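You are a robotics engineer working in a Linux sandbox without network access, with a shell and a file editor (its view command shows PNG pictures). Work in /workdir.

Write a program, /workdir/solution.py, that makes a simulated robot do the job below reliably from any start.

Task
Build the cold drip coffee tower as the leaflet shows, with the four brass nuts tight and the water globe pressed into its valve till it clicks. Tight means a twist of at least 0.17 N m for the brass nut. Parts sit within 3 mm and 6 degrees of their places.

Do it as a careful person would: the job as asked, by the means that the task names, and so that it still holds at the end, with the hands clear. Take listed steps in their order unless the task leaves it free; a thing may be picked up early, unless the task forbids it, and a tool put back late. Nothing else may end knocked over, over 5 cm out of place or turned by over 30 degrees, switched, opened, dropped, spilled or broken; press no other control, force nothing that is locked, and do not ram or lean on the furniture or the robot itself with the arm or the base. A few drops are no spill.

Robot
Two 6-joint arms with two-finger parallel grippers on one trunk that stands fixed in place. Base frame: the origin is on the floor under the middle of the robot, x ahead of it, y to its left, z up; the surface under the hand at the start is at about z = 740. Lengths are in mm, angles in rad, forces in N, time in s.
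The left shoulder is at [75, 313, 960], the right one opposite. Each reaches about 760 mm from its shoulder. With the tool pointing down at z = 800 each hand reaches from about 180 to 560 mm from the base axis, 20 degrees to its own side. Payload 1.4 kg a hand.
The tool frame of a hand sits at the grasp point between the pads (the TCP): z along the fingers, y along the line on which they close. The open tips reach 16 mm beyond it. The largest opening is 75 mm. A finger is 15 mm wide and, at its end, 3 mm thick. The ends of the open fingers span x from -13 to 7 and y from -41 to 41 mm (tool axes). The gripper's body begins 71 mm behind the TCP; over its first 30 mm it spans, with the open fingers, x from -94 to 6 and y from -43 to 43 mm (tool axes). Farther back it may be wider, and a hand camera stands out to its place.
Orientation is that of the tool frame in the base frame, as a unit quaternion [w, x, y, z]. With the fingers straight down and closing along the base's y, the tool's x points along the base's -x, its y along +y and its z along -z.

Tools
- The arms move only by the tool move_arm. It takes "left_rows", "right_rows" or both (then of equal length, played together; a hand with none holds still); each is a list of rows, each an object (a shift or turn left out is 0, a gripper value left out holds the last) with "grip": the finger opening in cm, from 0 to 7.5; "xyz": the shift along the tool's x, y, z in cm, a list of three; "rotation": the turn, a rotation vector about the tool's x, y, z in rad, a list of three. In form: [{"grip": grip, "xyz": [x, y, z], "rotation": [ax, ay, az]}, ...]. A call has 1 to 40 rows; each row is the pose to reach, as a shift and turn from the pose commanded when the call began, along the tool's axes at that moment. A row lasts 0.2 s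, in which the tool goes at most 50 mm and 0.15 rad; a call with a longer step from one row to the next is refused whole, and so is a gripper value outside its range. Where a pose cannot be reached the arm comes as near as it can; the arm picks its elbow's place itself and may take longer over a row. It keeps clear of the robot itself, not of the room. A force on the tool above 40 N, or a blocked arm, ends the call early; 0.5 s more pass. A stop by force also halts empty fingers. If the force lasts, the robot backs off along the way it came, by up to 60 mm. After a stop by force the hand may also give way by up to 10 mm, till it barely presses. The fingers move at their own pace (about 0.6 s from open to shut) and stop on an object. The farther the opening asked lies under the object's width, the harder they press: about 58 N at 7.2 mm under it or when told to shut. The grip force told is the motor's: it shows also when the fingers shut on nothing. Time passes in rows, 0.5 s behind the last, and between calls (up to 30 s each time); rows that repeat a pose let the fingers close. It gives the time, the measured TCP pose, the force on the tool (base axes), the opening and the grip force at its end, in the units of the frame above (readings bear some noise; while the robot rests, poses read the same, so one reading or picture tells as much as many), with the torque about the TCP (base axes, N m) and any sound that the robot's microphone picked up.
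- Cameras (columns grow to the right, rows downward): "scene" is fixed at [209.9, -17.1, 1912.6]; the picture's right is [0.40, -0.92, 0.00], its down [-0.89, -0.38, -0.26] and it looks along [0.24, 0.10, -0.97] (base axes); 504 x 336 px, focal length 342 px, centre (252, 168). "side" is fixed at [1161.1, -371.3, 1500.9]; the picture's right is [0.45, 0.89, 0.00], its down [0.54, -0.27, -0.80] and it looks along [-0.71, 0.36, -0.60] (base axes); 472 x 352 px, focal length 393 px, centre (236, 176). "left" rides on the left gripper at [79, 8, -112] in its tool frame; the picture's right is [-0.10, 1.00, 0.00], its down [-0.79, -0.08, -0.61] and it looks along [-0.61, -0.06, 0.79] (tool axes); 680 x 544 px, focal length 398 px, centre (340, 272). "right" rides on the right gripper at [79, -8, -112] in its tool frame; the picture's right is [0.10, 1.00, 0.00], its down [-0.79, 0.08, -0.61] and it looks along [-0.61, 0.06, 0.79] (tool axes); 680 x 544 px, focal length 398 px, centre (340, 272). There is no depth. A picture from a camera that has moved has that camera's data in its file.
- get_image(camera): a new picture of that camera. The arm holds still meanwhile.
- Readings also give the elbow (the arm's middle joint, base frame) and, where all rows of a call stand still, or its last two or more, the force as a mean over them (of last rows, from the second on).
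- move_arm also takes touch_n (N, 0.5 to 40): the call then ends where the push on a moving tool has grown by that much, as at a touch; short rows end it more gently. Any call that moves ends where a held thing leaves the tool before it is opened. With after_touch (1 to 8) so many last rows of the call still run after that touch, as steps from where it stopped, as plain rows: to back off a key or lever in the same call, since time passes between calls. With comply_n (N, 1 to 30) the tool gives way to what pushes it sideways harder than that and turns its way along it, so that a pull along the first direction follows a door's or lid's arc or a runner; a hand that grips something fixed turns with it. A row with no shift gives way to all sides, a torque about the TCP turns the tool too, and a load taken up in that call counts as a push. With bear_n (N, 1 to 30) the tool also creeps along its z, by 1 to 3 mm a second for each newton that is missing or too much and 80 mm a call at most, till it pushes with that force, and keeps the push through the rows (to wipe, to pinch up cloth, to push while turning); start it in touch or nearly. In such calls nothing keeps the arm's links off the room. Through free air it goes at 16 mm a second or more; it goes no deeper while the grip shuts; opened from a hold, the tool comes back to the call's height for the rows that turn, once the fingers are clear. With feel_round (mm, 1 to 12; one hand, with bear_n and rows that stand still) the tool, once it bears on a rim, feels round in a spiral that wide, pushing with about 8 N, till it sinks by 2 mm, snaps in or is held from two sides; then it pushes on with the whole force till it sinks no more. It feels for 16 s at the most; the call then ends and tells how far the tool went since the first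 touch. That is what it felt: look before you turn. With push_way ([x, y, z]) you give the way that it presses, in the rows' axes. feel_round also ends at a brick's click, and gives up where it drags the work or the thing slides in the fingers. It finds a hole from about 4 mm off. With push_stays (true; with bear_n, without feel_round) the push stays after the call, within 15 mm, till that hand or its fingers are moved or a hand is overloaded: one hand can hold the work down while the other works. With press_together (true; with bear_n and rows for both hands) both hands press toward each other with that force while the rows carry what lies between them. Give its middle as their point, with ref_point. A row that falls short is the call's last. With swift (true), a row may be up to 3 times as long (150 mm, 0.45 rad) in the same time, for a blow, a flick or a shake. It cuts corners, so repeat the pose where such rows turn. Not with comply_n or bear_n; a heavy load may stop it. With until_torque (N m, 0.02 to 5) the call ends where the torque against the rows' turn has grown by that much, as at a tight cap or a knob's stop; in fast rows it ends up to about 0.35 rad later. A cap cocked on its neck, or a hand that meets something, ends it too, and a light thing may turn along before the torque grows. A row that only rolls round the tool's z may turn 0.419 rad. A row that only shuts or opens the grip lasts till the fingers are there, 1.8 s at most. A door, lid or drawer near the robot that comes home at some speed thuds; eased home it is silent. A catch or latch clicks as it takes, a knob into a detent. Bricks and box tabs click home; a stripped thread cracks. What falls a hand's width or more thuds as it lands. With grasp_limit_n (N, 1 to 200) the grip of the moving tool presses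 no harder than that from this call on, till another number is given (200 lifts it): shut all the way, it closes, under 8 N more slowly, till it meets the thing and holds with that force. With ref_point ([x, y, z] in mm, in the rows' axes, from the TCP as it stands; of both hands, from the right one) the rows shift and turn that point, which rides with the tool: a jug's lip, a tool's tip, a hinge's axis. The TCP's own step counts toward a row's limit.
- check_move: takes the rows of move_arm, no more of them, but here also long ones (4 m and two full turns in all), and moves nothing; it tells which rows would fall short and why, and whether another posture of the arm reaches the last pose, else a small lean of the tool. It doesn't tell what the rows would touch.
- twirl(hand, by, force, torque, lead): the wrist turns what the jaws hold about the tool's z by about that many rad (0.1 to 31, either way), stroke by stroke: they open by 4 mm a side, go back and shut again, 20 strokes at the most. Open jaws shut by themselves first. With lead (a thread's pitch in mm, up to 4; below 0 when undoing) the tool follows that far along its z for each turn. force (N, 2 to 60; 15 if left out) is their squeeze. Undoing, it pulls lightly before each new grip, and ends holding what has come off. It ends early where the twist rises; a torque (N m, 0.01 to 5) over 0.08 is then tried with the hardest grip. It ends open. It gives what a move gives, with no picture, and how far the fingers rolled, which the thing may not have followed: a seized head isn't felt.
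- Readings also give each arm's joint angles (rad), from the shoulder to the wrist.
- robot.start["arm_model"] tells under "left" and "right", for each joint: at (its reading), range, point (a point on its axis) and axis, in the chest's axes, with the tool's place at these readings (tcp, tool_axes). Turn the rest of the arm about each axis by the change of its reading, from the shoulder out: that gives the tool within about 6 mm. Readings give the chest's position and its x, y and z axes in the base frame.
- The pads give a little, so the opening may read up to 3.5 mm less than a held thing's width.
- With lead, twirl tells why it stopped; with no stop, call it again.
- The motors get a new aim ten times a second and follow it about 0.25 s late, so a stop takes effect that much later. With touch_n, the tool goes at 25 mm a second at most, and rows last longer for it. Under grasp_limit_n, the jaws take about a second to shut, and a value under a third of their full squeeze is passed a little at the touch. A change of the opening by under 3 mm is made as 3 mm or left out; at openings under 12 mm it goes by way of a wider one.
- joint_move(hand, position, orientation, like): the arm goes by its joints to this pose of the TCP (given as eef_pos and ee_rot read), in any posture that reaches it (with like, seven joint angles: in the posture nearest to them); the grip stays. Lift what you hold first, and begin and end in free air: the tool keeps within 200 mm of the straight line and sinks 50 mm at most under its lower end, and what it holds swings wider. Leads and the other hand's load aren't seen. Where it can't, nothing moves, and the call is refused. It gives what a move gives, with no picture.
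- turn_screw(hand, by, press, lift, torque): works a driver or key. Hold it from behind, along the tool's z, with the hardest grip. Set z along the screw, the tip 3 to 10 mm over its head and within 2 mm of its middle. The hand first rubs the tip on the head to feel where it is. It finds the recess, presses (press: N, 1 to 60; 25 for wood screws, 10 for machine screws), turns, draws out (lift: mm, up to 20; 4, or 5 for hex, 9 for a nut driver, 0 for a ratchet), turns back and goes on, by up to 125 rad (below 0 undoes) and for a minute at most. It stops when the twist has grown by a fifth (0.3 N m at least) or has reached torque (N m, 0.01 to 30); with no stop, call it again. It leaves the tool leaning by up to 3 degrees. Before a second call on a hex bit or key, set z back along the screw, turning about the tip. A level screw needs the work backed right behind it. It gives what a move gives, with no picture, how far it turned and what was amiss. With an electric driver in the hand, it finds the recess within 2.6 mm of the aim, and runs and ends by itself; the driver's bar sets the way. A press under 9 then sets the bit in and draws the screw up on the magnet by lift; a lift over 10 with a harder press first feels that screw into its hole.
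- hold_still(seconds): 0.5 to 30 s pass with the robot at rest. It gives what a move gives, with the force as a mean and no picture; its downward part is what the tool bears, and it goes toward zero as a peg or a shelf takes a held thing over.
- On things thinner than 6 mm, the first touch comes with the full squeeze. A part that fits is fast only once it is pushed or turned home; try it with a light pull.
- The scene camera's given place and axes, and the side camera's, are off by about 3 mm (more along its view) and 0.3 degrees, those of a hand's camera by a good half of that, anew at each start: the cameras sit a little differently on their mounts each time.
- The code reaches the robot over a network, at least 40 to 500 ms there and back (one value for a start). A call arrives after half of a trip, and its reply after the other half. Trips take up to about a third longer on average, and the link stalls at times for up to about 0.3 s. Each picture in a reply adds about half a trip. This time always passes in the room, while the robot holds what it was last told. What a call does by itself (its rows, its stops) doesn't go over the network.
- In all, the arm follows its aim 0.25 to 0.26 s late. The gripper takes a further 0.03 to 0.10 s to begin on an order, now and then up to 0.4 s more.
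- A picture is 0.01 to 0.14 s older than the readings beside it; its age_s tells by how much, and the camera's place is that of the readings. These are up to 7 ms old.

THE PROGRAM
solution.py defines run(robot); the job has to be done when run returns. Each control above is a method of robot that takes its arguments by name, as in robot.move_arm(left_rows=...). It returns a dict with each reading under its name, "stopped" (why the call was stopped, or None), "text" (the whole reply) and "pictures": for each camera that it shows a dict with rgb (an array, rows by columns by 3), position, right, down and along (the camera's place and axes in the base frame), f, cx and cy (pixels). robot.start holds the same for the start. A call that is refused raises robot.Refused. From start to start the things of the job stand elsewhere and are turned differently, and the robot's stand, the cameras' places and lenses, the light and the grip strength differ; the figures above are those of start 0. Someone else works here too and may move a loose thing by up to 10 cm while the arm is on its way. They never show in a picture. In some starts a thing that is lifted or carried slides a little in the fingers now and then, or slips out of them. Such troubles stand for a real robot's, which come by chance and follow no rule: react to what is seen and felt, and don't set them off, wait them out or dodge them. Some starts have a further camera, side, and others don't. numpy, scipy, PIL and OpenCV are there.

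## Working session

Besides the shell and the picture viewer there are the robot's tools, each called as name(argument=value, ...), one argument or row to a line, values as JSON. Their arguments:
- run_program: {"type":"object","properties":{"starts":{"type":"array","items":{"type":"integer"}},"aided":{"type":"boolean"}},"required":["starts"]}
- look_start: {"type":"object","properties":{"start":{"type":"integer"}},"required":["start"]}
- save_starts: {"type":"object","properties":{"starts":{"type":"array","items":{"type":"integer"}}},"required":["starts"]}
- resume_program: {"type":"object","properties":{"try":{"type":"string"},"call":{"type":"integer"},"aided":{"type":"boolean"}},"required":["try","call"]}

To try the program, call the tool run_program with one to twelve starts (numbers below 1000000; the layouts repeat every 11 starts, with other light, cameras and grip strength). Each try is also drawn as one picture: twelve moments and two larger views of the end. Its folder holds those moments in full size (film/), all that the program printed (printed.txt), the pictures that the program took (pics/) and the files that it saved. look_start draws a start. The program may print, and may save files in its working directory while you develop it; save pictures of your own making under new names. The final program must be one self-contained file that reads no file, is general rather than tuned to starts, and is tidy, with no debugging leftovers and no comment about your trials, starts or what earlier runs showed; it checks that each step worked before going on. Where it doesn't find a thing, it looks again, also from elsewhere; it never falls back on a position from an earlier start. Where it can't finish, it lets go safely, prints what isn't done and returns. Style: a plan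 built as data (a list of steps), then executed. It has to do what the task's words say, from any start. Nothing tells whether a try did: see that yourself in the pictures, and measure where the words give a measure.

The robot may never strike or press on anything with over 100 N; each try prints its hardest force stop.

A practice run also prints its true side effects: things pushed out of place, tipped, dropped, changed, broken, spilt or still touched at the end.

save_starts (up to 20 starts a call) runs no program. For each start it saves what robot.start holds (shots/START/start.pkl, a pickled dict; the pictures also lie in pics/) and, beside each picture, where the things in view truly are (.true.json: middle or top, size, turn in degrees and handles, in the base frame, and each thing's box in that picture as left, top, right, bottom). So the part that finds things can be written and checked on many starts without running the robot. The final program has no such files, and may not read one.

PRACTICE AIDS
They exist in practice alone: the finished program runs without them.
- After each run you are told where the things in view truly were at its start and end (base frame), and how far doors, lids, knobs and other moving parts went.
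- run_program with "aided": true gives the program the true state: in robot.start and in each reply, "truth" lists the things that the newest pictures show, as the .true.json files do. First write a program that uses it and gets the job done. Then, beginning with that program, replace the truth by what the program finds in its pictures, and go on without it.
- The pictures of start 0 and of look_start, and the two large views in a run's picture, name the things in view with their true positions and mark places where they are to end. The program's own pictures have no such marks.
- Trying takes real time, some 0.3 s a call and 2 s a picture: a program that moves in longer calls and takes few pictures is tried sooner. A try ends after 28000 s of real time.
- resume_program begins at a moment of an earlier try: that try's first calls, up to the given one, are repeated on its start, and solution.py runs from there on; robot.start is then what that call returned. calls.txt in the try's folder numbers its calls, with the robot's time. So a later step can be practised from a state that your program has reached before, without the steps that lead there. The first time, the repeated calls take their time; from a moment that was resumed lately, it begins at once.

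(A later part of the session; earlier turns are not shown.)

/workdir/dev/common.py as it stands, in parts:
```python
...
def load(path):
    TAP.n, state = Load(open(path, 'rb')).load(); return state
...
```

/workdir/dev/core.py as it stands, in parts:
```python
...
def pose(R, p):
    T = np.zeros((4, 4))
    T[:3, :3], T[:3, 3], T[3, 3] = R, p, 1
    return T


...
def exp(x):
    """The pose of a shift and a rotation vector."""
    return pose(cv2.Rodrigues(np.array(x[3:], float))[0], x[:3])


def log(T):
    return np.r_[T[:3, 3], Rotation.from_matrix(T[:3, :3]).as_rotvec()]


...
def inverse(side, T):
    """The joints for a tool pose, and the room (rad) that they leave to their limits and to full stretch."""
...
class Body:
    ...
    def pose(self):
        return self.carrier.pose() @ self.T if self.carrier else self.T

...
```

```bash
cd /workdir && cat src/j_base.py src/k_nuts.py src/z_plan.py; cat dev/common.py dev/x9.py dev/build.py
```

```text
# ------------------------------------------------------------- bringing the base within reach

SITE, SITE_YAW = np.array([412.0, 0.0, TABLE]), -1.05
GYRATION = 75.0


def facing(base):
    """The base's pose with its long axis to the robot's right, as the leaflet has it."""
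    return base.pose() @ at(0, 0, 0, np.pi * (base.pose()[1, 0] > 0))


def towed(T, pin, end):
    """The poses that the base goes through when a point of it is pulled straight to a place."""
    poses, way = [T], end - apply(T, pin)
    n = int(np.linalg.norm(way) / 12) + 1
    for _ in range(n):
        x, y, _ = T[:3, :3] @ pin
        R = rz((x * way[1] - y * way[0]) / n / (GYRATION ** 2 + pin @ pin)) @ T[:3, :3]
        T = pose(R, apply(T, pin) + way / n - R @ pin)
        poses.append(T)
    return poses


def pinches(corner):
    """Tool poses in the base's frame with one fingertip in a corner hole and the other on a side next to it."""
    x, y, _ = corner
    for tilt, heading in itertools.product(np.radians((30, 37, 44, 51)), np.arange(4) * np.pi / 2):
        wall = (x, np.sign(y) * 56.3) if abs(np.cos(heading)) > 0.5 else (np.sign(x) * 81.3, y)
        tip = at(*wall, 22.6 - 5.5 * np.sin(2 * tilt), heading) @ at(-5.5 * np.cos(2 * tilt), 0, 0)
        yield tip @ hand_pose((0, 0, 0), 0, tilt) @ at(-7, 0, -16)


def choose_pinch(world, corner, track, obstacles):
    """The cost, arm and tool pose that suit a tow best."""
    best = np.inf, None, None
    for arm, grip in itertools.product(world.arms.values(), pinches(corner)):
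        cost = 0.0
        for T in (track[0], track[-1], track[len(track) // 2]):
            cost += strain(arm, T @ grip, 30, 19, obstacles, best[0] - cost) if cost < best[0] else np.inf
        best = (cost, arm, grip) if cost < best[0] else best
    return best


def plan_tow(world, base):
    """Up to two pulls, each a corner and the base's track, that bring the base nearest to the site. Nuts are ignored."""
    start, skin = facing(base), base.shape.skin()[::3]
    plans = [[]]
    for offset, (first, second) in itertools.product(box(range(0, 120, 14), range(-56, 70, 14), (0,)), itertools.permutations(CORNERS[1::2])):
        site = at(*SITE + offset, SITE_YAW)
        whole = towed(start, first, apply(site, first))
        plans.append([(first, whole)])
        plans += [[(first, whole[:k + 1]), (second, towed(whole[k], second, apply(site, second)))] for k in range(2, len(whole), 3)]

    def cost(plan):
        end = plan[-1][1][-1] if plan else start
        return np.linalg.norm(end[:3, 3] - SITE) / 12 + abs(yaw_of(end) - SITE_YAW) / 0.2 + 2 * len(plan)

    obstacles = world.obstacles(but=[base, *world.all("nut")])
    things = world.obstacles(but=[base, world.table, *world.all("nut")])
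    for plan in sorted(plans, key=cost):
        points = np.array([apply(T, skin) for T in [start] + [T for _, track in plan for T in track]])
        room = clearances(points, things)
        free = points[-1, :, 0].min() > world.edge - 15 and room[-1] > 18 and room.min() > min(room[0] - 4, 8)
        if not plan or (free and all(choose_pinch(world, *pull, obstacles)[0] < np.inf for pull in plan)):
            return plan


def move_aside(world, nut, lane):
    """Puts a nut on a free spot of the table, clear of the lane."""
    camera, xs, ys = world.cameras["scene"].pose(), np.arange(world.edge + 50, 560, 10), np.arange(-540, 540, 10.0)
    bare = cv2.blur(world.views["scene"].colour_map("table", camera, xs, ys, TABLE), (7, 7)) > 0.6
    spots = np.array([(xs[i], ys[j], TABLE) for i, j in np.argwhere(bare)])
    room = clearances(spots[:, None] + 5 * UP, world.obstacles(but=[nut, world.table]) + lane)
    spots = sorted(spots[room > 55], key=lambda spot: np.linalg.norm(spot - nut.pose()[:3, 3]))
    choices = [(choose_grip(world, nut, at(*spot), world.arms.values()), spot) for spot in spots[:40:10]]
    (cost, arm, grip), spot = min(choices, key=lambda choice: choice[0][0], default=((np.inf, None, None), None))
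    if cost == np.inf:
        raise Trouble("no free spot for a nut")
    note("aside", arm.side, cost, spot, np.degrees(np.arccos(-grip[2, 2])))
    pick(world, arm, nut, grip)
    place(world, arm, None, at(*spot))


def tow(world, base, corner, track):
    """Takes the base by the wall of a corner hole and pulls it, letting it swing in behind."""
    cost, arm, grip = choose_pinch(world, corner, track, world.obstacles(but=[base]))
    if cost == np.inf:
        raise Trouble("the base is out of reach")
    note("drag", arm.side, cost, np.degrees(np.arccos(-grip[2, 2])), grip[:3, 3], track[-1][:2, 3], np.degrees(yaw_of(track[-1])))
    pin = apply(grip, (7, 0, 16)) * (1, 1, 0)
    end = apply(track[-1], pin)
    arm.travel(shifted(facing(base) @ grip, 35 * UP), grip=18.5)
    base.loosen(NUDGED)
    if not world.look(arm.side, base):
        raise base.missed()
    arm.line(shifted(facing(base) @ grip, 11 * UP), step=5)
    world.look(arm.side, base)
    arm.settle(shifted(facing(base) @ grip, 11 * UP), TIPS, 1.0)
    arm.line(facing(base) @ grip, step=2.5)
    arm.shake(facing(base) @ grip, -3 * UP)
    arm.send([arm.command] * 3, grip=0)
    note("pinch", arm.opening, (arm.pose() - facing(base) @ grip)[:3, 3])
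    force, held = 5.0, 8 < arm.opening < 14
    for _ in range(len(track)):
        way = end - apply(facing(base), pin)
        if not held or np.linalg.norm(way) < 7:
            break
        poses, hold = [T @ grip for T in towed(facing(base), pin, end)[1:3]], inv(arm.pose()) @ base.pose()
        arm.line(*poses, step=5, push=force * unit(way) - 3 * UP)
        lag = poses[-1][:3, 3] - arm.pose()[:3, 3]
        note("lag", lag, np.degrees(log(inv(poses[-1]) @ arm.pose())[3:]), force, arm.opening, arm.force, arm.torque)
        force, held = np.clip(force + 0.2 * lag @ unit(way), 2, 14), arm.opening > 8
        if held:
            T = arm.pose() @ hold
            base.put(None, at(*T[:2, 3], TABLE, yaw_of(T)), [3, 3, 0.15, 0.001, 0.001, 0.05])
            held = bool(world.look(arm.side, base)) and (arm.pose() - base.pose() @ grip)[2, 3] < 4
            note("slip", np.degrees(yaw_of(inv(T) @ base.pose())), (arm.pose() - facing(base) @ grip)[:3, 3], facing(base)[:2, 3], np.degrees(yaw_of(facing(base))))
    arm.grip(18.5)
    arm.rise(35, step=6)
    base.loosen(4 * NUDGED)
    if not world.look(arm.side, base):
        raise base.missed()
    note("base at", base.pose()[:3, 3], np.degrees(yaw_of(facing(base))))


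def bring_base(world):
    base = world.all("base")[0]
    for arm in world.arms.values():
        if arm.held:
            put_back(world, arm)
    for _ in range(6):
        plan = plan_tow(world, base)
        if not plan:
            break
        lane = solids((base.shape, T) for _, track in plan for T in track)
        for nut in sorted(world.all("nut"), key=lambda nut: nut.pose()[0, 3]):
            if clearances(apply(nut.pose(), [[5 * UP]]), lane)[0] < 35:
                move_aside(world, nut, lane)
        tow(world, base, *plan[0])
    base.turn_about(facing(base))
    return base


# ---------------------------------------------------------------------------------- the nuts
# The hands can't point straight down on top of the tower, so a leaning hand swings about the nut.

PITCH, THREAD = 1.0, 6.4
CLEAR, LIGHT = 38.0, 20.5       # openings
TIGHT, AIMED = 0.35, 0.45       # N m as read, which includes about 0.1 of the joints' friction


def swing(arm, nut, tilt, turn, lift=0.0):
    """The tool pose on a nut, with the heading turned by so much from the line of the arm."""
    point = apply(nut.pose(), (0, 0, 8.3 + lift))
    radial = np.arctan2(*(point - shoulder(arm.side))[1::-1])
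    return hand_pose(point, radial + turn, tilt) @ at(*-TIPS)


def choose_swing(world, nut):
    """The arm and tilt that give a wide stroke about a nut, and half of that stroke's angle."""
    obstacles, choices = world.obstacles(but=[nut]), []
    for arm, tilt in itertools.product(world.arms.values(), np.radians((30, 37, 44, 51, 58))):
        for half in np.arange(1.15, 0.3, -0.05):
            if all(strain(arm, swing(arm, nut, tilt, s * (half + 0.03)), 5, CLEAR, obstacles) < np.inf for s in (1, -1)):
                choices.append((half - 0.6 * tilt, arm.side, tilt, half))
                break
    if not choices:
        raise Trouble("no hand can turn the nut")
    _, side, tilt, half = max(choices)
    return world.arms[side], tilt, half


def strokes(arm, nut, tilt, half, count, down):
    """Runs a nut down with a light grip, which slips once the nut is home."""
    commands, grips = [arm.command], [CLEAR]
    for _ in range(count):
        nut.T[2, 3] = max(nut.T[2, 3] - PITCH * half / np.pi, down)
        ahead, back = ([arm.reach(swing(arm, nut, tilt, way * half * np.cos(a))) for a in np.linspace(0, np.pi, n)]
                       for way, n in ((1, 13), (-1, 10)))
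        for qs, push, grip in ((ahead, -UP, LIGHT), (back, 0 * UP, CLEAR)):
            commands += commands[-1:] + arm.leading(qs[0], qs[1:], push)[:-1]
            grips += [grip] * len(qs)
    if arm.send(commands[1:] + commands[-1:], grip=grips[1:] + [CLEAR], swift=True)["stopped"]:
        raise Trouble("the hand was stopped at a nut")


def wrench(arm, nut, tilt, half):
    """Turns a nut with the full grip, a little at a time, till it resists. Returns the most that it took."""
    turns, twist, most = np.arange(0.6 * half, -0.6 * half, -0.05), 0.0, 0.0
    arm.follow([arm.reach(swing(arm, nut, tilt, turn)) for turn in np.linspace(half, turns[0], 5)])
    note("free", (arm.torque - np.cross(arm.pose()[:3, :3] @ TIPS, arm.force) / 1000)[2])
    arm.shake(swing(arm, nut, tilt, turns[0]))
    arm.grip(0)
    for turn in turns[1:]:
        arm.send(arm.leading(arm.q, [arm.reach(swing(arm, nut, tilt, turn))], twist=-1000 * max(twist - 0.1, 0)))
        twist = (arm.torque - np.cross(arm.pose()[:3, :3] @ TIPS, arm.force) / 1000)[2]
        most = max(most, twist)
        note("twist", turn, twist, arm.force, arm.opening)
        if twist > AIMED:
            break
    # The pillar has turned along in its holes; going back a little centres it again.
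    arm.follow([arm.reach(swing(arm, nut, tilt, turn + back)) for back in (0.05, 0.1, 0.15)])
    arm.grip(CLEAR)
    arm.follow([arm.reach(swing(arm, nut, tilt, turn)) for turn in np.linspace(turn + 0.15, half, 10)])
    return most


def screw(world, name, pillar, seat):
    """Sets a nut on a pillar's stud and turns it till it is tight."""
    nut, down = fit(world, name, pillar, shifted(seat, THREAD * UP)), seat[2, 3]
    arm, tilt, half = choose_swing(world, nut)
    note("swing", arm.side, np.degrees(tilt), half)

    def thread_left():
        nut.put(pillar, at(0, 0, nut.T[2, 3]), [0.25, 0.25, 1.2, 0.004, 0.004, 0.01])
        if not world.look(arm.side, nut):
            raise nut.missed()
        note("thread", nut.T[:3, 3], (arm.pose() - swing(arm, nut, tilt, half))[:3, 3])
        return nut.T[2, 3] - down

    arm.travel(swing(arm, nut, tilt, 0.7 * half, 25), grip=CLEAR)
    left = thread_left()
    arm.line(swing(arm, nut, tilt, 0.7 * half), step=5)
    arm.follow([arm.reach(swing(arm, nut, tilt, turn)) for turn in np.linspace(0.7 * half, half, 4)])
    for _ in range(8):
        count = int(max(left, 0) / PITCH * np.pi / half) + 2
        strokes(arm, nut, tilt, half, min(count, 7), down)
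        left = thread_left()
        if count <= 7 and left < 0.9 and wrench(arm, nut, tilt, half) > TIGHT:
            break
    else:
        raise Trouble("a nut does not get tight")
    arm.line(swing(arm, nut, tilt, 0.8 * half, 28), step=8)
    return nut


# ---------------------------------------------------------------------------------- the plan
# A step is a label and a skill; for a part, also its kind, the label of what it sits on, and its seat there.

PLAN = [
    ("survey", survey),
    ("calibration", calibrate),
    ("base", bring_base),
    ("carafe", fit, "carafe", "base", at(0, 0, 24)),
    *[(f"dark pillar {k + 1}", fit, "dark pillar", "base", at(*CORNERS[k] + 24 * UP)) for k in (0, 2, 1, 3)],
    ("lower shelf", fit, "shelf", "base", at(0, 0, 144)),
    ("cup", fit, "cup", "lower shelf", at(0, 0, 12)),
    ("filter", fit, "filter", "cup", at(0, 0, 4)),
    *[(f"pale pillar {k}", fit, "pale pillar", f"dark pillar {k}", at(0, 0, 132)) for k in (1, 3, 2, 4)],
    ("upper shelf", fit, "shelf", "base", at(0, 0, 266)),
    *[(f"nut {k}", screw, "nut", f"pale pillar {k}", at(0, 0, 122)) for k in (1, 2, 3, 4)],
    ("valve", fit, "valve", "upper shelf", at(0, 0, 12)),
    ("globe", fit, "globe", "valve", at(0, 0, 26.5)),
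    ("lid", fit, "lid", "globe", at(0, 0, 76.5)),
    ("hands clear", World.park),
]
ATTEMPTS = 6


def carry_out(world, done, label, skill, name=None, support=None, seat=None):
    """Does a step; after a mishap it takes stock and tries again. Returns whether the step is done."""
    for attempt in range(ATTEMPTS):
        try:
            if attempt and "survey" in done:
                take_stock(world)
            done[label] = skill(world, name, done[support], seat) if name else skill(world)
            keep(label, world, done)
            return True
        except (Trouble, world.robot.Refused, np.linalg.LinAlgError) as trouble:
            print(f"{label}: {trouble}")
            world.mishaps += 1
            mishap(world)
    return False


def let_go(world):
    """Puts down what is held and takes the hands away."""
    for arm in world.arms.values():
        with contextlib.suppress(Trouble, world.robot.Refused):
            if arm.held:
                put_back(world, arm)
        with contextlib.suppress(Trouble, world.robot.Refused):
            arm.park()


def run(robot):
    world, done = World(robot), {}
    if all(carry_out(world, done, *step) for step in PLAN):
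        print("The tower is built.")
    else:
        let_go(world)
        print("Not done:", ", ".join(label for label, *_ in PLAN if label not in done))
import sys, pickle, time, traceback
np.set_printoptions(precision=2, suppress=True, linewidth=200)
class Tap:
    "counts and logs the robot's calls"
    def __init__(s, robot):
        s.r, s.start, s.Refused, s.log, s.n, s.clock = robot, robot.start, robot.Refused, [], 0, 0
    def __getattr__(s, name):
        def f(**k):
            s.n += 1
            r = getattr(s.r, name)(**k)
            s.clock = r.get('clock', s.clock)
            s.log.append((s.n, name, k, {a: b for a, b in r.items() if a != 'pictures'}))
            return r
        return f
    def save(s):
        pickle.dump(s.log, open('log.pkl', 'wb'))
def true_things(robot):
    tr = {}
    for t in robot.start['truth']:
        if all(np.linalg.norm(np.subtract(t['centre'], u['centre'])) > 5 for u in tr.get(t['name'], [])):
            tr.setdefault(t['name'], []).append(t)
    return tr
def aim(side, target, dist, heading, tilt, uv=(340, 130)):
    T = hand_pose((0, 0, 0), heading, tilt); C = T @ mount(side)
    d = unit(C[:3, :3] @ [(uv[0] - 340) / 398.5, (uv[1] - 272) / 398.5, 1])
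    return shifted(T, np.array(target) - d * dist - C[:3, 3])
SHOTS = []
def note(*a): print(f'[{TAP.n} t{TAP.clock:.0f}]', *[round(float(x), 2) if isinstance(x, (float, np.floating)) else x for x in a])
def report(view, camera, body, fit, screens):
    ok = fit is not None and fit.score >= body.kind.least and fit.surprise <= 40
    exp0 = inv(camera.pose()) @ body.pose()
    d = camera.pose()[:3, :3] @ (fit.X[:3, 3] - exp0[:3, 3]) if fit else None
    print(f'      {camera.name} {body.name}', 'ok' if ok else 'NO', f'{fit.score:.2f} s{fit.surprise:.0f} n{len(fit.points)} d{d.round(1)}' if fit else '')
    X = fit.X if fit else exp0; e = view.visible(body.shape, X, screens)
    SHOTS.append(dict(n=TAP.n, cam=camera.name, name=body.name, ok=ok, X=X, exp=exp0, C=camera.pose(), score=fit.score if fit else 0, px=view.trace(e, X)[0].astype(np.float32), screens=[(s.hull.points[s.hull.vertices].astype(np.float32), T) for s, T in screens]))
def guarded(f):
    def run(robot):
        global TAP
        out = sys.stdout; sys.stdout = open('out.txt', 'w', buffering=1); TAP = tap = Tap(robot); t = time.time()
        try: f(tap)
        except Exception as e: traceback.print_exc(file=sys.stdout); print(repr(e), file=out)
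        tap.save(); pickle.dump(SHOTS, open('shots.pkl', 'wb')); print('calls', tap.n, 'clock', tap.clock, 'real', round(time.time() - t), file=out); sys.stdout = out
    return run
class Keep(pickle.Pickler):
    def persistent_id(s, o):
        if isinstance(o, type) and globals().get(o.__name__) is o and o.__module__ == Tap.__module__: return ('cls', o.__name__)
        if isinstance(o, Tap): return ('robot',)
        if isinstance(o, View): return ('view', cv2.imencode('.png', o.rgb if o.rgb.shape[1] < 600 else o.rgb * 0)[1].tobytes(), o.f, *map(float, o.centre + .5))
        for n, k in KINDS.items():
            if o is k: return ('kind', n)
            if o is k.shape: return ('shape', n)
class Load(pickle.Unpickler):
    def persistent_load(s, p):
        if p[0] == 'view': return View(dict(rgb=cv2.imdecode(np.frombuffer(p[1], np.uint8), 1), f=p[2], cx=p[3], cy=p[4]))
        return {'cls': lambda: globals()[p[1]], 'robot': lambda: TAP, 'kind': lambda: KINDS[p[1]], 'shape': lambda: KINDS[p[1]].shape}[p[0]]()
def keep(label, *state):
    Keep(open(f'state_{TAP.n}_{label.replace(" ", "_")}.pkl', 'wb')).dump((TAP.n, state))
def load(path):
    TAP.n, state = Load(open(path, 'rb')).load(); return state
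def mishap(world):
    traceback.print_exc(limit=-4, file=sys.stdout); keep('mishap', world, {})
    for c in world.cameras:
        r = TAP.get_image(camera=c)
    note('MISHAP')
_run = run
@guarded
def run(robot): _run(robot)
#!/usr/bin/env python3
"build.py [tail.py]: src/*.py -> dev/core.py ; solution.py = core + dev tail, or the final file"
import glob,sys
src=''.join(open(f).read() for f in sorted(glob.glob('/workdir/src/*.py')))
open('/workdir/dev/core.py','w').write(src)
if len(sys.argv)>1:
    tail='' if sys.argv[1]=='final' else '\n\n'+''.join(open(f).read() for f in sys.argv[1:])
    open('/workdir/solution.py','w').write(src.rstrip()+'\n'+tail)
```

```bash
cd /workdir && ls runs | tail -30; cat dev/g.sh dev/o.sh dev/s.py dev/calls.py dev/r.sh dev/ld.py; for s in 0 5 6 8 9 10 11; do echo "== $s"; grep -h -E "swing|STOP" runs/023_start$s/out.txt | head -12; done
```

```text
011_start0
011_start4
011_start7
012_start0
012_start4
012_start7
013_start0
013_start4
013_start5
014_start0
015_start0
016_start0
017_start0
018_start0
019_start0
020_start0
021_start0
022_start0
023_start0
023_start1
023_start10
023_start11
023_start2
023_start3
023_start4
023_start5
023_start6
023_start7
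023_start8
023_start9
#!/bin/bash
# g.sh run first last [all]: notes between two call numbers
awk -v a=$2 -v b=$3 -v all=$4 '/^\[[0-9]+ t/{split(substr($1,2),x," ");n=x[1]+0} n>=a&&n<=b&&(all||!/^      /)&&!/^  File|^    [^ ]|^Traceback|^(solution\.)?Trouble|^ *[~^]+$/' /workdir/runs/$1/out.txt | sed 's/  */ /g;s/\[ /[/g;s/ \]/]/g' | uniq | cut -c1-170
#!/bin/bash
# o.sh run [from-pattern] [lines]: the notes of a run
grep -v '^      ' /workdir/runs/$1/out.txt | sed 's/  */ /g;s/\[ /[/g;s/ \]/]/g' | sed -n "/${2:-.}/,\$p" | head -${3:-60} | cut -c1-200
#!/usr/bin/env python3
"s.py run first last [scale] [cols] [plain]: the pictures of these calls with the fitted edges"
from an import *
import sys
run,a,b=sys.argv[1],int(sys.argv[2]),int(sys.argv[3]);sc=float(sys.argv[4]) if len(sys.argv)>4 else .9;cols=int(sys.argv[5]) if len(sys.argv)>5 else 3
S=shots('/workdir/runs/'+run);ims=[]
for n,f in files(run).items():
    if a<=n<=b:
        im=cv2.resize(cv2.imread(f),None,fx=sc,fy=sc,interpolation=cv2.INTER_CUBIC);t=''
        for s in S:
            if s['file']==f:
                t+=f" {s['name'][:6]}{s['score']:.2f}"
                for p in s['px'] if len(sys.argv)<7 else []: cv2.circle(im,tuple(np.round(((p+.5)*sc-.5)*16).astype(int)),10,(255,0,255) if s['ok'] else (0,0,255),-1,cv2.LINE_AA,4)
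        cv2.putText(im,f'{n} {f.split("_")[-1][0]}'+t,(2,im.shape[0]-6),0,.42,(0,255,255));ims.append(im)
sheet(ims,min(cols,len(ims)))
import sys
from an import *
np.set_printoptions(precision=1,suppress=True)
L=pickle.load(open(f'/workdir/runs/{sys.argv[1]}/log.pkl','rb'))
for n,name,k,r in L[int(sys.argv[2])-1:int(sys.argv[3])]:
    if name=='get_image': print(n,'pic',k['camera'],r.get('clock'));continue
    s=k.get('hand') or ('left' if 'left_rows' in k else 'right');R=Rotation.from_quat(np.roll(r[s+'_ee_rot'],-1)).as_matrix()
    print(n,name[:5],s[0],len(k.get(s+'_rows',[])),r['clock'],np.array(r[s+'_eef_pos']),'tilt',round(np.degrees(np.arccos(-R[2,2]))),'w',r[s+'_gripper_width'],'gf',r[s+'_grip_force'],np.array(r[s+'_ft_force']),(r['stopped'] or '')[:60],r.get('heard',''))
#!/bin/bash
# r.sh run label tail.py : builds solution.py to resume from a checkpoint
f=$(ls /workdir/runs/$1/state_*_$2.pkl | tail -1); echo "STATE = '$f'" > /tmp/state.py
cd /workdir && python3 dev/build.py dev/common.py /tmp/state.py dev/$3; echo $f
"loads a checkpoint offline"
import glob,sys,io,contextlib
exec(open('/workdir/dev/core.py').read()); exec(open('/workdir/dev/common.py').read())
class _T: n=0; clock=0
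TAP=_T()
def state(run,label): return load(sorted(glob.glob(f'/workdir/runs/{run}/state_*_{label}.pkl'))[-1])
== 0
[579 t1132] swing right 51.0 0.95
[653 t1323] swing right 37.0 1.05
[712 t1518] swing left 37.0 1.1
[776 t1711] swing left 37.0 1.15
== 5
[62 t130] STOP right stopped in row 17 (right hand): the held thing left the tool; the commanded pose is now the measured one 0.0 [-0.5 -0.6  0.4] None
[163 t288] STOP right stopped in row 3 (right hand): the arm was blocked; the commanded pose is now the measured one 10.9 [ 0.3 -0.3  0.3] None
[616 t1218] swing left 58.0 0.95
[667 t1361] STOP left stopped in row 2 (left hand): the force on the tool passed its limit at 40 N (the readings are from after the stop); the commanded pose is now the measured one 29.6 [ 2.7 -0.9 -1.2] None
== 6
[493 t1180] swing left 58.0 0.95
[498 t1194] STOP left stopped in row 11 (left hand): the held thing left the tool; the commanded pose is now the measured one 18.7 [ 0.5 -1.3  0.6] None
[506 t1211] swing left 58.0 0.95
[633 t1519] swing left 51.0 1.05
== 8
[119 t292] STOP right stopped in row 6 (right hand): the arm was blocked; the commanded pose is now the measured one 10.8 [ 1.4  0.5 -0.3] None
[139 t324] STOP right stopped in row 6 (right hand): the arm was blocked; the commanded pose is now the measured one 10.8 [ 0.6  0.6 -0.3] None
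[141 t328] STOP right stopped in row 9 (right hand): the arm was blocked; the commanded pose is now the measured one 10.8 [-0.1  0.2  0.9] None
[143 t332] STOP right stopped in row 9 (right hand): the arm was blocked; the commanded pose is now the measured one 10.8 [-1.  -0.1  0.6] None
[145 t336] STOP right stopped in row 9 (right hand): the arm was blocked; the commanded pose is now the measured one 10.8 [0.  0.5 1.9] None
[147 t339] STOP right stopped in row 8 (right hand): the arm was blocked; the commanded pose is now the measured one 10.8 [-0.6 -0.6  1.1] None
[149 t343] STOP right stopped in row 8 (right hand): the arm was blocked; the commanded pose is now the measured one 10.8 [0.3 0.  0.9] None
[599 t1398] STOP left stopped in row 4 (left hand): the held thing left the tool; the commanded pose is now the measured one 0.0 [-0.6  0.2 -3.5] None
[676 t1566] swing right 58.0 0.95
== 9
[145 t321] STOP left None 10.8 [ 9.5 -3.   2.3] None
[147 t323] STOP left None 10.8 [10.1 -1.6  2.6] None
[149 t325] STOP left None 10.8 [10.3 -2.6  3.3] None
[151 t327] STOP left None 10.8 [10.8 -2.8  3. ] None
[153 t329] STOP left None 10.8 [10.1 -2.6  2.9] None
[155 t331] STOP left None 10.8 [11.5 -2.9  2.7] None
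[571 t1332] swing right 51.0 0.95
[594 t1476] STOP right stopped in row 33 (right hand): the held thing left the tool; the commanded pose is now the measured one 18.7 [1.  0.5 0.3] None
[602 t1492] swing right 51.0 0.95
[607 t1513] STOP right stopped in row 33 (right hand): the held thing left the tool; the commanded pose is now the measured one 18.7 [3.8 2.9 2.9] None
[614 t1523] swing right 51.0 0.95
[620 t1550] STOP right stopped in row 16 (right hand): the held thing left the tool; the commanded pose is now the measured one 21.2 [ 1.2 -0.2  0.6] None
== 10
[118 t256] STOP left stopped in row 4 (left hand): the arm was blocked; the commanded pose is now the measured one 10.9 [0.8 0.6 1.1] None
[133 t282] STOP left stopped in row 1 (left hand): the force on the tool passed its limit at 40 N (the readings are from after the stop); the commanded pose is now the measured one 10.9 [-0.7  0.2  0.7] None
[144 t296] STOP left stopped in row 2 (left hand): the arm was blocked; the commanded pose is now the measured one 11.1 [-0.5 -0.3  1.3] None
[579 t1256] STOP left stopped in row 9 (left hand): the held thing left the tool; the commanded pose is now the measured one 0.0 [-1.   0.1 -2.9] None
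[662 t1435] swing right 51.0 0.95
[736 t1670] swing right 37.0 1.05
[801 t1899] swing left 37.0 1.05
[866 t2139] swing left 37.0 1.15
== 11
[454 t949] swing left 58.0 0.9
[474 t1020] swing right 58.0 0.95
```

```bash
cd /workdir && dev/g.sh 023_start11 450 472 all | cut -c1-200 | head -70; python3 dev/calls.py 023_start11 455 470 | cut -c1-260
```

```text
[450 t946] gap [0.84 1.04 0.34] [0.31 -0. -0.12] [0.3 1.3 0.3]
 right shelf ok 0.79 s4 n93 d[0.4 -1.2 -0.9]
 right nut ok 0.69 s0 n56 d[-0.4 -0.4 0.9]
 left shelf ok 0.71 s1 n258 d[0.1 -0.3 -0.2]
 left pale pillar ok 0.72 s1 n78 d[0.2 -0. -0.]
 left pale pillar ok 0.86 s1 n72 d[-0.1 -0.2 -0.]
 left nut ok 0.81 s1 n60 d[0.1 0.1 -0.4]
[454 t949] placed nut [0.03 -0.12 0.5] [-0.18 0.05 0.09]
[454 t949] swing left 58.0 0.9
 left shelf ok 0.74 s6 n102 d[-0.7 -2.1 -1.]
 left nut ok 0.67 s0 n55 d[-0.2 0.2 0.2]
[457 t961] thread [-0.05 0.03 129.02] [-0.75 5.38 27.31]
 left shelf NO 0.17 s13 n147 d[0.5 -1. 3.3]
 left nut NO 0.41 s1 n44 d[0.1 -0.5 1.2]
nut 1: the nut is not where it should be
<run_path>.Trouble: the nut is not where it should be
[469 t1004] MISHAP
 scene base NO 0.44 s7 n339 d[-13.2 19. 0.1]
[472 t1013] guess nut [509.43 -10.21 1023.07]
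 right shelf NO 0.24 s3 n159 d[-0.4 8.1 -1.4]
 right nut ok 0.48 s6 n56 d[-5.4 -5.8 11.4]
455 move_ r 29 956.3 [ 221.6 -501.8 1022.6] tilt 21 w 37.6 gf 0.0 [ 0.6 -0.4  0.4]  
456 move_ l 19 960.9 [ 506.3   -8.7 1071.1] tilt 59 w 37.8 gf 0.0 [-0.2  2.1  0. ]  
457 pic left None
458 move_ l 7 963.4 [ 507.1  -12.1 1041.5] tilt 59 w 37.8 gf 0.0 [ 4.5 -4.7  3.4]  
459 move_ l 5 965.1 [ 506.2  -14.8 1044.3] tilt 59 w 37.8 gf 0.0 [ 2.1 -1.4  1.4]  
460 move_ l 40 974.7 [ 516.2   -4.9 1040.5] tilt 58 w 37.8 gf 0.1 [ 8.2 -3.3  2.4]  thud, thud, thud
461 move_ l 40 984.0 [ 516.    -1.9 1030.2] tilt 56 w 21.0 gf 0.1 [-10.8   2.5  -4.4]  
462 move_ l 40 994.1 [ 505.6   -9.1 1033.2] tilt 58 w 21.0 gf 0.1 [ 4.9 -6.8  3.7]  
463 move_ l 40 1003.4 [ 507.1  -13.3 1043. ] tilt 59 w 37.8 gf 0.1 [-5.5 10.2 -5.2]  
464 move_ l 2 1004.5 [ 506.8  -14.3 1042.7] tilt 60 w 37.8 gf 0.1 [-3.7  7.5 -3.3]  
465 pic left None
466 pic left None
467 pic right None
468 pic scene None
469 pic side None
470 move_ l 31 1013.4 [ 216.9  500.3 1019.5] tilt 20 w 37.8 gf 0.0 [3.1 0.7 1.8]  
```

```bash
cd /workdir && python3 dev/s.py 023_start11 452 469 0.62 4 plain; python3 dev/calls.py 023_start5 616 632 | cut -c1-200;  python3 dev/calls.py 023_start0 579 600 | cut -c1-200; python3 dev/calls.py 023_start6 493 530 | cut -c1-200
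```

```text
616 pic right None
617 move_ r 23 1223.5 [ 214.6 -486.2 1017.9] tilt 18 w 72.7 gf 0.0 [ 3.2 -0.9  3. ]  
618 move_ l 12 1226.6 [ 513.2   11.5 1070. ] tilt 59 w 37.6 gf 0.0 [0.3 0.2 2.6]  
619 pic left None
620 move_ l 7 1228.8 [ 515.    13.6 1043.9] tilt 59 w 37.6 gf 0.1 [ 4.1 -5.   1.1]  
621 move_ l 5 1230.4 [ 513.8   10.  1042.5] tilt 58 w 37.6 gf 0.0 [-6.4  9.7 -6.6]  
622 move_ l 40 1240.5 [ 515.5   22.6 1048.6] tilt 61 w 38.0 gf 0.1 [ 8.  -3.6  2.2]  thud, thud, thud
623 move_ l 40 1249.6 [ 516.2   28.2 1039.3] tilt 59 w 21.0 gf 0.0 [-10.9   1.9  -4.3]  
624 move_ l 40 1259.0 [ 511.1   15.6 1035.5] tilt 58 w 21.0 gf 0.1 [ 6.8 -7.   2.7]  
625 move_ l 40 1268.2 [ 512.2   10.9 1039.8] tilt 58 w 38.0 gf 0.1 [-6.4  9.3 -4.9]  
626 move_ l 2 1269.2 [ 512.9   10.  1039.8] tilt 57 w 38.0 gf 0.1 [-2.8  6.1 -2.4]  
627 pic left None
628 pic left None
629 pic right None
630 pic scene None
631 pic side None
632 move_ l 32 1277.4 [ 214.8  513.6 1026.8] tilt 23 w 38.0 gf 0.0 [2.5 2.3 1.9]  
579 pic left None
580 move_ r 11 1135.8 [ 491.5  -28.5 1066.4] tilt 52 w 38.3 gf 0.0 [-7.9 -2.2 -3.8]  
581 pic right None
582 move_ r 6 1137.8 [ 493.   -26.7 1043.1] tilt 52 w 38.3 gf 0.0 [5.6 1.7 3. ]  
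583 move_ r 5 1139.5 [ 494.7  -28.6 1045.1] tilt 52 w 38.3 gf 0.1 [-7.8 -1.5 -4.5]  
584 move_ r 40 1149.0 [ 487.8  -19.4 1047.8] tilt 52 w 38.0 gf 0.1 [4.4 5.7 3.8]  
585 move_ r 40 1158.1 [ 486.9  -18.2 1043.3] tilt 51 w 23.0 gf 22.2 [-6.  -8.5 -0.5]  
586 move_ r 40 1167.5 [ 492.   -24.8 1045.4] tilt 53 w 23.0 gf 22.1 [6.7 1.4 3.7]  
587 move_ r 40 1176.9 [ 495.1  -29.1 1042.8] tilt 52 w 37.6 gf 0.2 [-6.5 -1.6 -3.9]  
588 move_ r 2 1177.9 [ 495.9  -28.9 1043.3] tilt 52 w 37.6 gf 0.1 [-5.6 -0.5 -2.4]  
589 pic right None
590 move_ r 40 1187.7 [ 488.   -21.  1045.1] tilt 52 w 37.6 gf 0.0 [7.6 7.8 3.8]  
591 move_ r 40 1196.9 [ 486.5  -17.8 1042.8] tilt 51 w 22.7 gf 15.3 [ 0.2 -0.7  1.1]  
592 move_ r 40 1206.2 [ 491.7  -26.1 1043.5] tilt 53 w 22.7 gf 15.1 [8.7 2.8 5.2]  
593 move_ r 40 1215.4 [ 495.1  -29.1 1041.6] tilt 52 w 38.0 gf 0.1 [-11.1  -2.1  -6.1]  
594 move_ r 2 1216.3 [ 496.   -29.5 1040.2] tilt 52 w 38.0 gf 0.2 [-7.8 -1.6 -3.7]  
595 pic right None
596 move_ r 40 1226.1 [ 489.   -20.9 1042.6] tilt 52 w 38.0 gf 0.1 [6.3 7.5 4.3]  
597 move_ r 40 1235.2 [ 486.4  -18.6 1039.6] tilt 51 w 23.0 gf 16.9 [-4.4 -8.2 -0.3]  
598 move_ r 40 1244.7 [ 491.1  -25.7 1041. ] tilt 53 w 23.0 gf 21.8 [9.  2.8 4.6]  
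599 move_ r 19 1249.3 [ 495.1  -28.4 1040.2] tilt 52 w 38.0 gf 0.1 [-7.7 -1.2 -3.3]  
600 pic right None
493 pic right None
494 move_ l 12 1184.6 [ 484.9  -20.  1090.1] tilt 62 w 38.4 gf 0.1 [1.1 0.3 2.4]  
495 pic left None
496 move_ l 8 1187.9 [ 485.1  -24.5 1062.6] tilt 62 w 38.4 gf 0.1 [ 2.2 -2.6  1.7]  
497 move_ l 5 1189.9 [ 485.9  -28.7 1057.3] tilt 60 w 38.4 gf 0.0 [-3.4  6.3 -2.6]  
498 move_ l 40 1194.0 [ 485.2  -17.2 1069.9] tilt 64 w 18.7 gf 3.8 [ 0.5 -1.3  0.6] stopped in row 11 (left hand): the held thing left the tool; 
499 pic left None
500 pic right None
501 pic scene None
502 pic side None
503 move_ r 26 1202.8 [ 213.1 -483.6 1017.2] tilt 16 w 31.7 gf 0.1 [ 2.4 -1.3  1.4]  
504 joint l 0 1204.0 [ 484.   -18.  1070.2] tilt 64 w 18.7 gf 2.7 [-0.2 -0.7 -0.6]  
505 move_ l 31 1211.1 [ 200.3  522.5 1030.1] tilt 27 w 21.1 gf 0.1 [1.5 1.4 1.6]  
506 pic scene None
507 move_ l 33 1219.8 [ 486.8  -24.6 1086.4] tilt 62 w 38.2 gf 0.0 [ 0.2  1.1 -0.6]  
508 pic left None
509 pic left None
510 pic right None
511 pic scene None
512 pic side None
513 move_ l 31 1230.5 [ 199.   520.6 1029.9] tilt 27 w 38.2 gf 0.1 [1.9 2.9 2.2]  
514 pic scene None
515 pic scene None
516 move_ l 30 1239.1 [ 412.3  -11.2 1134.1] tilt 47 w 38.2 gf 0.0 [-3.7  4.  -4.2]  
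517 pic left None
518 move_ l 7 1242.3 [ 469.4  101.9 1140.4] tilt 48 w 38.2 gf 0.0 [ 4.7 -3.2  4.3]  
519 pic left None
520 move_ l 11 1247.3 [578.7 120.3 928.8] tilt 42 w 38.2 gf 0.0 [-1.2 -0.5  1.5]  
521 pic left None
522 move_ l 7 1251.7 [613.8 137.1 885.2] tilt 56 w 38.2 gf 0.1 [ 0.9 -0.4  1.8]  
523 pic left None
524 pic side None
525 move_ l 8 1256.0 [597.  232.1 854.3] tilt 53 w 38.2 gf 0.0 [ 6.4 -0.1 -2.1]  
526 pic left None
527 move_ r 20 1262.0 [ 509.6 -181.8  843.9] tilt 15 w 31.7 gf 0.0 [-5.7 -2.  -0.2]  
528 pic right None
529 move_ r 13 1266.5 [ 545.4 -210.3  849. ] tilt 19 w 31.7 gf 0.1 [-5.9 -1.1 -1.7]  
530 pic right None
```

View /workdir/v/a.png

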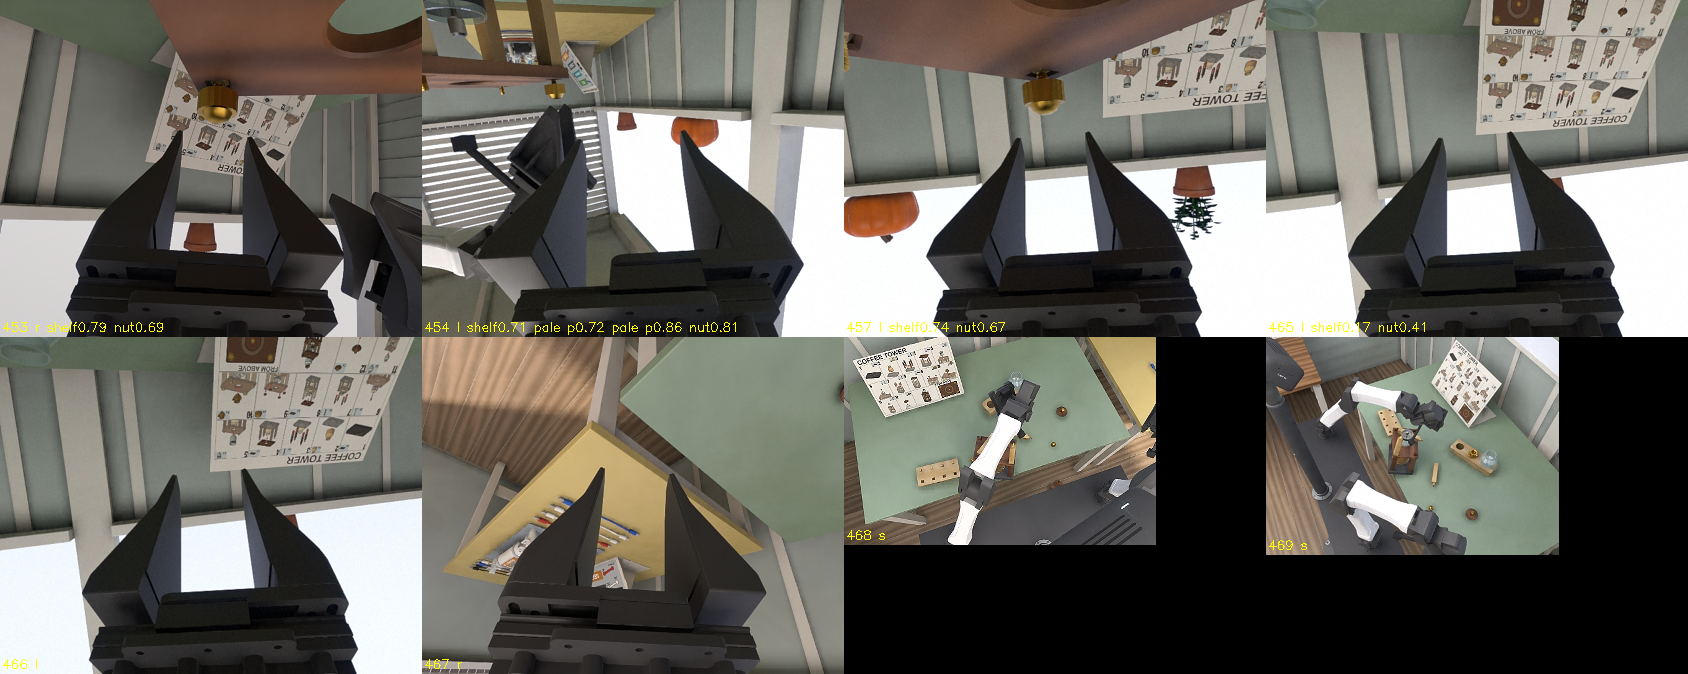

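```bash
cd /workdir/dev && cat an.py | head -40; cat > lag.py <<'E'
from an import *
import glob
np.set_printoptions(precision=3,suppress=True,linewidth=200)
def P(r,s): return pose(Rotation.from_quat(np.roll(r[s+'_ee_rot'],-1)).as_matrix(), r[s+'_eef_pos'])
for d in sorted(glob.glob('/workdir/runs/02[23]_start*')):
    L=pickle.load(open(d+'/log.pkl','rb')); cmd={}
    for n,name,k,r in L:
        if name=='joint_move':
            cmd[k['hand']]=pose(Rotation.from_quat(np.roll(k['orientation'],-1)).as_matrix(),k['position'])
        if name!='move_arm': continue
        s='left' if 'left_rows' in k else 'right'
        if s not in cmd: continue
        Ts=[cmd[s]]+[cmd[s]@exp(np.r_[np.array(x['xyz'])*10,x['rotation']]) for x in k[s+'_rows']]
        cmd[s]=Ts[-1]
        if r['stopped'] and 'left the tool' in r['stopped']:
            row=int(r['stopped'].split('row ')[1].split()[0])
            Q=np.array([inverse(s,T)[0] for T in Ts]); q=np.delete(r[s+'_joint angles'],2)
            t=np.arange(len(Q))*.2; tt=np.arange(max(row*.2-.9,0),row*.2+.1,.01)
            QQ=np.array([np.interp(tt,t,Q[:,j]) for j in range(6)]).T
            i=np.abs(QQ-q).argmin(0); v=np.gradient(QQ,.01,axis=0)[i,range(6)]
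            print(d[-11:],n,s,'row',row,'of',len(Q)-1,'w',r[s+'_gripper_width'],'\n   lag',row*.2-tt[i],'\n   v  ',v,' res',(QQ-q)[i,range(6)])
        if r['stopped'] or 'out of reach' in r['text']: cmd.pop(s)
E
python3 lag.py
```

```text
from core import *
import pickle,json,glob,time
np.set_printoptions(precision=3,suppress=True,linewidth=170)
def cam_pose(p): return pose(Rotation.from_matrix(np.array([p['right'],p['down'],p['along']]).T).as_matrix(),p['position'])
def pic(f):
    p=json.load(open(f[:-3]+'json'));p['rgb']=np.ascontiguousarray(cv2.imread(f)[:,:,::-1]);return p
def truth(tr,name,j=0,z=740):
    t=[t for t in tr if t['name']==name][j];return at(*t['centre'][:2],z,np.radians(t['yaw']))
def start_truth(s):
    T={}
    for f in sorted(glob.glob(f'/workdir/shots/{s%11}/pics/*.true.json'))[::-1]:
        for t in json.load(open(f))['things']: T.setdefault((t['name'],tuple(t['centre'])),t)
    return list(T.values())
def draw(view,items,sc=2,im=None,screens=(),col=(255,0,255)):
    im=cv2.resize(view.rgb[:,:,::-1],None,fx=sc,fy=sc,interpolation=cv2.INTER_CUBIC) if im is None else im
    for sh,X in items:
        for u in view.trace(view.visible(sh,X,screens),X)[0]: cv2.circle(im,tuple(np.round(((u+.5)*sc-.5)*16).astype(int)),12,col,-1,cv2.LINE_AA,4)
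    return im
def sheet(ims,cols,out='/workdir/v/a.png'):
    H=max(i.shape[0] for i in ims);W=max(i.shape[1] for i in ims)
    ims=[cv2.copyMakeBorder(i,0,H-i.shape[0],0,W-i.shape[1],0) for i in ims]
    while len(ims)%cols: ims.append(ims[0]*0)
    cv2.imwrite(out,np.vstack([np.hstack(ims[i:i+cols]) for i in range(0,len(ims),cols)]))
def rectify(view,X,box,ppm=6,origin=(0,0,0),axes=((1,0,0),(0,1,0)),grid=0):
    xs=np.arange(box[0],box[1],1/ppm);ys=np.arange(box[3],box[2],-1/ppm);G=np.stack(np.meshgrid(xs,ys),-1).reshape(-1,2)
    M=view.project(apply(X,G@np.array(axes,float)+origin)).reshape(len(ys),len(xs),2).astype(np.float32)
    im=cv2.remap(np.ascontiguousarray(view.rgb[:,:,::-1]),M[...,0],M[...,1],cv2.INTER_CUBIC)
    if grid:
        for y in range(int(np.ceil(box[2]/grid))*grid,box[3],grid):
            r=int((box[3]-y)*ppm);im[r:r+1,::6]=(0,0,255);cv2.putText(im,str(y),(0,r),0,.4,(0,0,255))
        for x in range(int(np.ceil(box[0]/grid))*grid,box[1],grid): im[::6,int((x-box[0])*ppm)]=(0,0,255)
    return im
def edge_score(v,sh,X,screens=()):
    e=v.visible(sh,X,screens)
    if len(e)==0: return 0,0
    d,w=v.match(*v.trace(e,X),2);return np.sum(w*np.exp(-d*d/(2*.6**2))),len(e)
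def tune(make,p,views,keys=None,steps=(1,.5,.25,.1),sig=(3,3,.3,.003,.003,.05)):
    "views: [view, X, screens]"
    exp0=[e[1].copy() for e in views]
    def tot(p):
023_start10 579 left row 9 of 26 w 0.0 
   lag [0.17 0.26 0.2  0.14 0.09 0.2 ] 
   v   [ 0.106 -0.103 -0.205  0.25  -0.033 -0.069]  res [ 0.  0. -0. -0.  0.  0.]
/023_start2 538 left row 21 of 22 w 36.8 
   lag [ 0.26  0.22  0.39  0.05 -0.01  0.54] 
   v   [-0.085  0.268  0.031 -0.096 -0.    -0.046]  res [-0.     0.     0.    -0.     0.018 -0.   ]
/023_start5 62 right row 17 of 17 w 0.0 
   lag [0.26 0.37 0.38 0.8  0.34 0.24] 
   v   [-0.085  0.052 -0.028 -0.006 -0.02  -0.083]  res [-0.  0.  0.  0.  0. -0.]
/023_start6 498 left row 11 of 40 w 18.7 
   lag [0.22 0.14 0.1  0.12 0.03 0.13] 
   v   [-0.228  0.473 -0.802  0.888 -0.616 -0.855]  res [ 0.     0.002  0.     0.003 -0.001 -0.001]
/023_start7 53 right row 14 of 25 w 0.0 
   lag [0.13 0.73 0.16 0.14 0.15 0.13] 
   v   [-0.254 -0.023  0.105 -0.066  0.055  0.19 ]  res [ 0.001 -0.    -0.     0.    -0.     0.001]
/023_start7 613 left row 13 of 31 w 0.0 
   lag [0.14 0.23 0.22 0.4  0.25 0.22] 
   v   [ 0.179  0.159 -0.286  0.041 -0.104 -0.147]  res [-0.001  0.    -0.     0.     0.    -0.   ]
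/023_start8 599 left row 4 of 28 w 0.0 
   lag [0.25 0.14 0.13 0.08 0.28 0.2 ] 
   v   [ 0.022 -0.199 -0.086  0.286  0.013  0.014]  res [ 0.    -0.001 -0.    -0.001  0.     0.   ]
/023_start9 594 right row 33 of 40 w 18.7 
   lag [0.4  0.42 0.39 0.6  0.39 0.41] 
   v   [ 0.304  0.196 -0.431  0.002  1.053  0.997]  res [ 0.001 -0.     0.     0.022  0.001  0.002]
/023_start9 607 right row 33 of 40 w 18.7 
   lag [0.41 0.83 0.83 0.6  0.38 0.41] 
   v   [ 0.329 -0.326  0.519  0.001  1.053  0.997]  res [ 0.001  0.    -0.     0.016  0.005 -0.003]
/023_start9 620 right row 16 of 40 w 21.2 
   lag [0.21 0.22 0.17 0.28 0.14 0.17] 
   v   [ 0.279  0.266 -0.659  0.471  0.808  0.974]  res [-0.001  0.001 -0.002  0.     0.    -0.003]
/023_start9 632 right row 33 of 40 w 21.2 
   lag [0.21 0.21 0.16 0.27 0.14 0.17] 
   v   [ 0.279  0.266 -0.659  0.471  0.808  0.974]  res [ 0.001  0.    -0.002 -0.002  0.003 -0.003]
/023_start9 657 right row 16 of 40 w 20.5 
   lag [0.09 0.12 0.07 0.16 0.02 0.06] 
   v   [ 0.199  0.398 -0.659  0.724  0.808  0.974]  res [ 0.    -0.     0.002 -0.003  0.002  0.003]
/023_start9 669 right row 33 of 40 w 21.2 
   lag [0.12 0.11 0.06 0.13 0.04 0.06] 
   v   [ 0.199  0.398 -0.66   0.724  0.808  0.974]  res [-0.001  0.     0.     0.001 -0.     0.002]
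```

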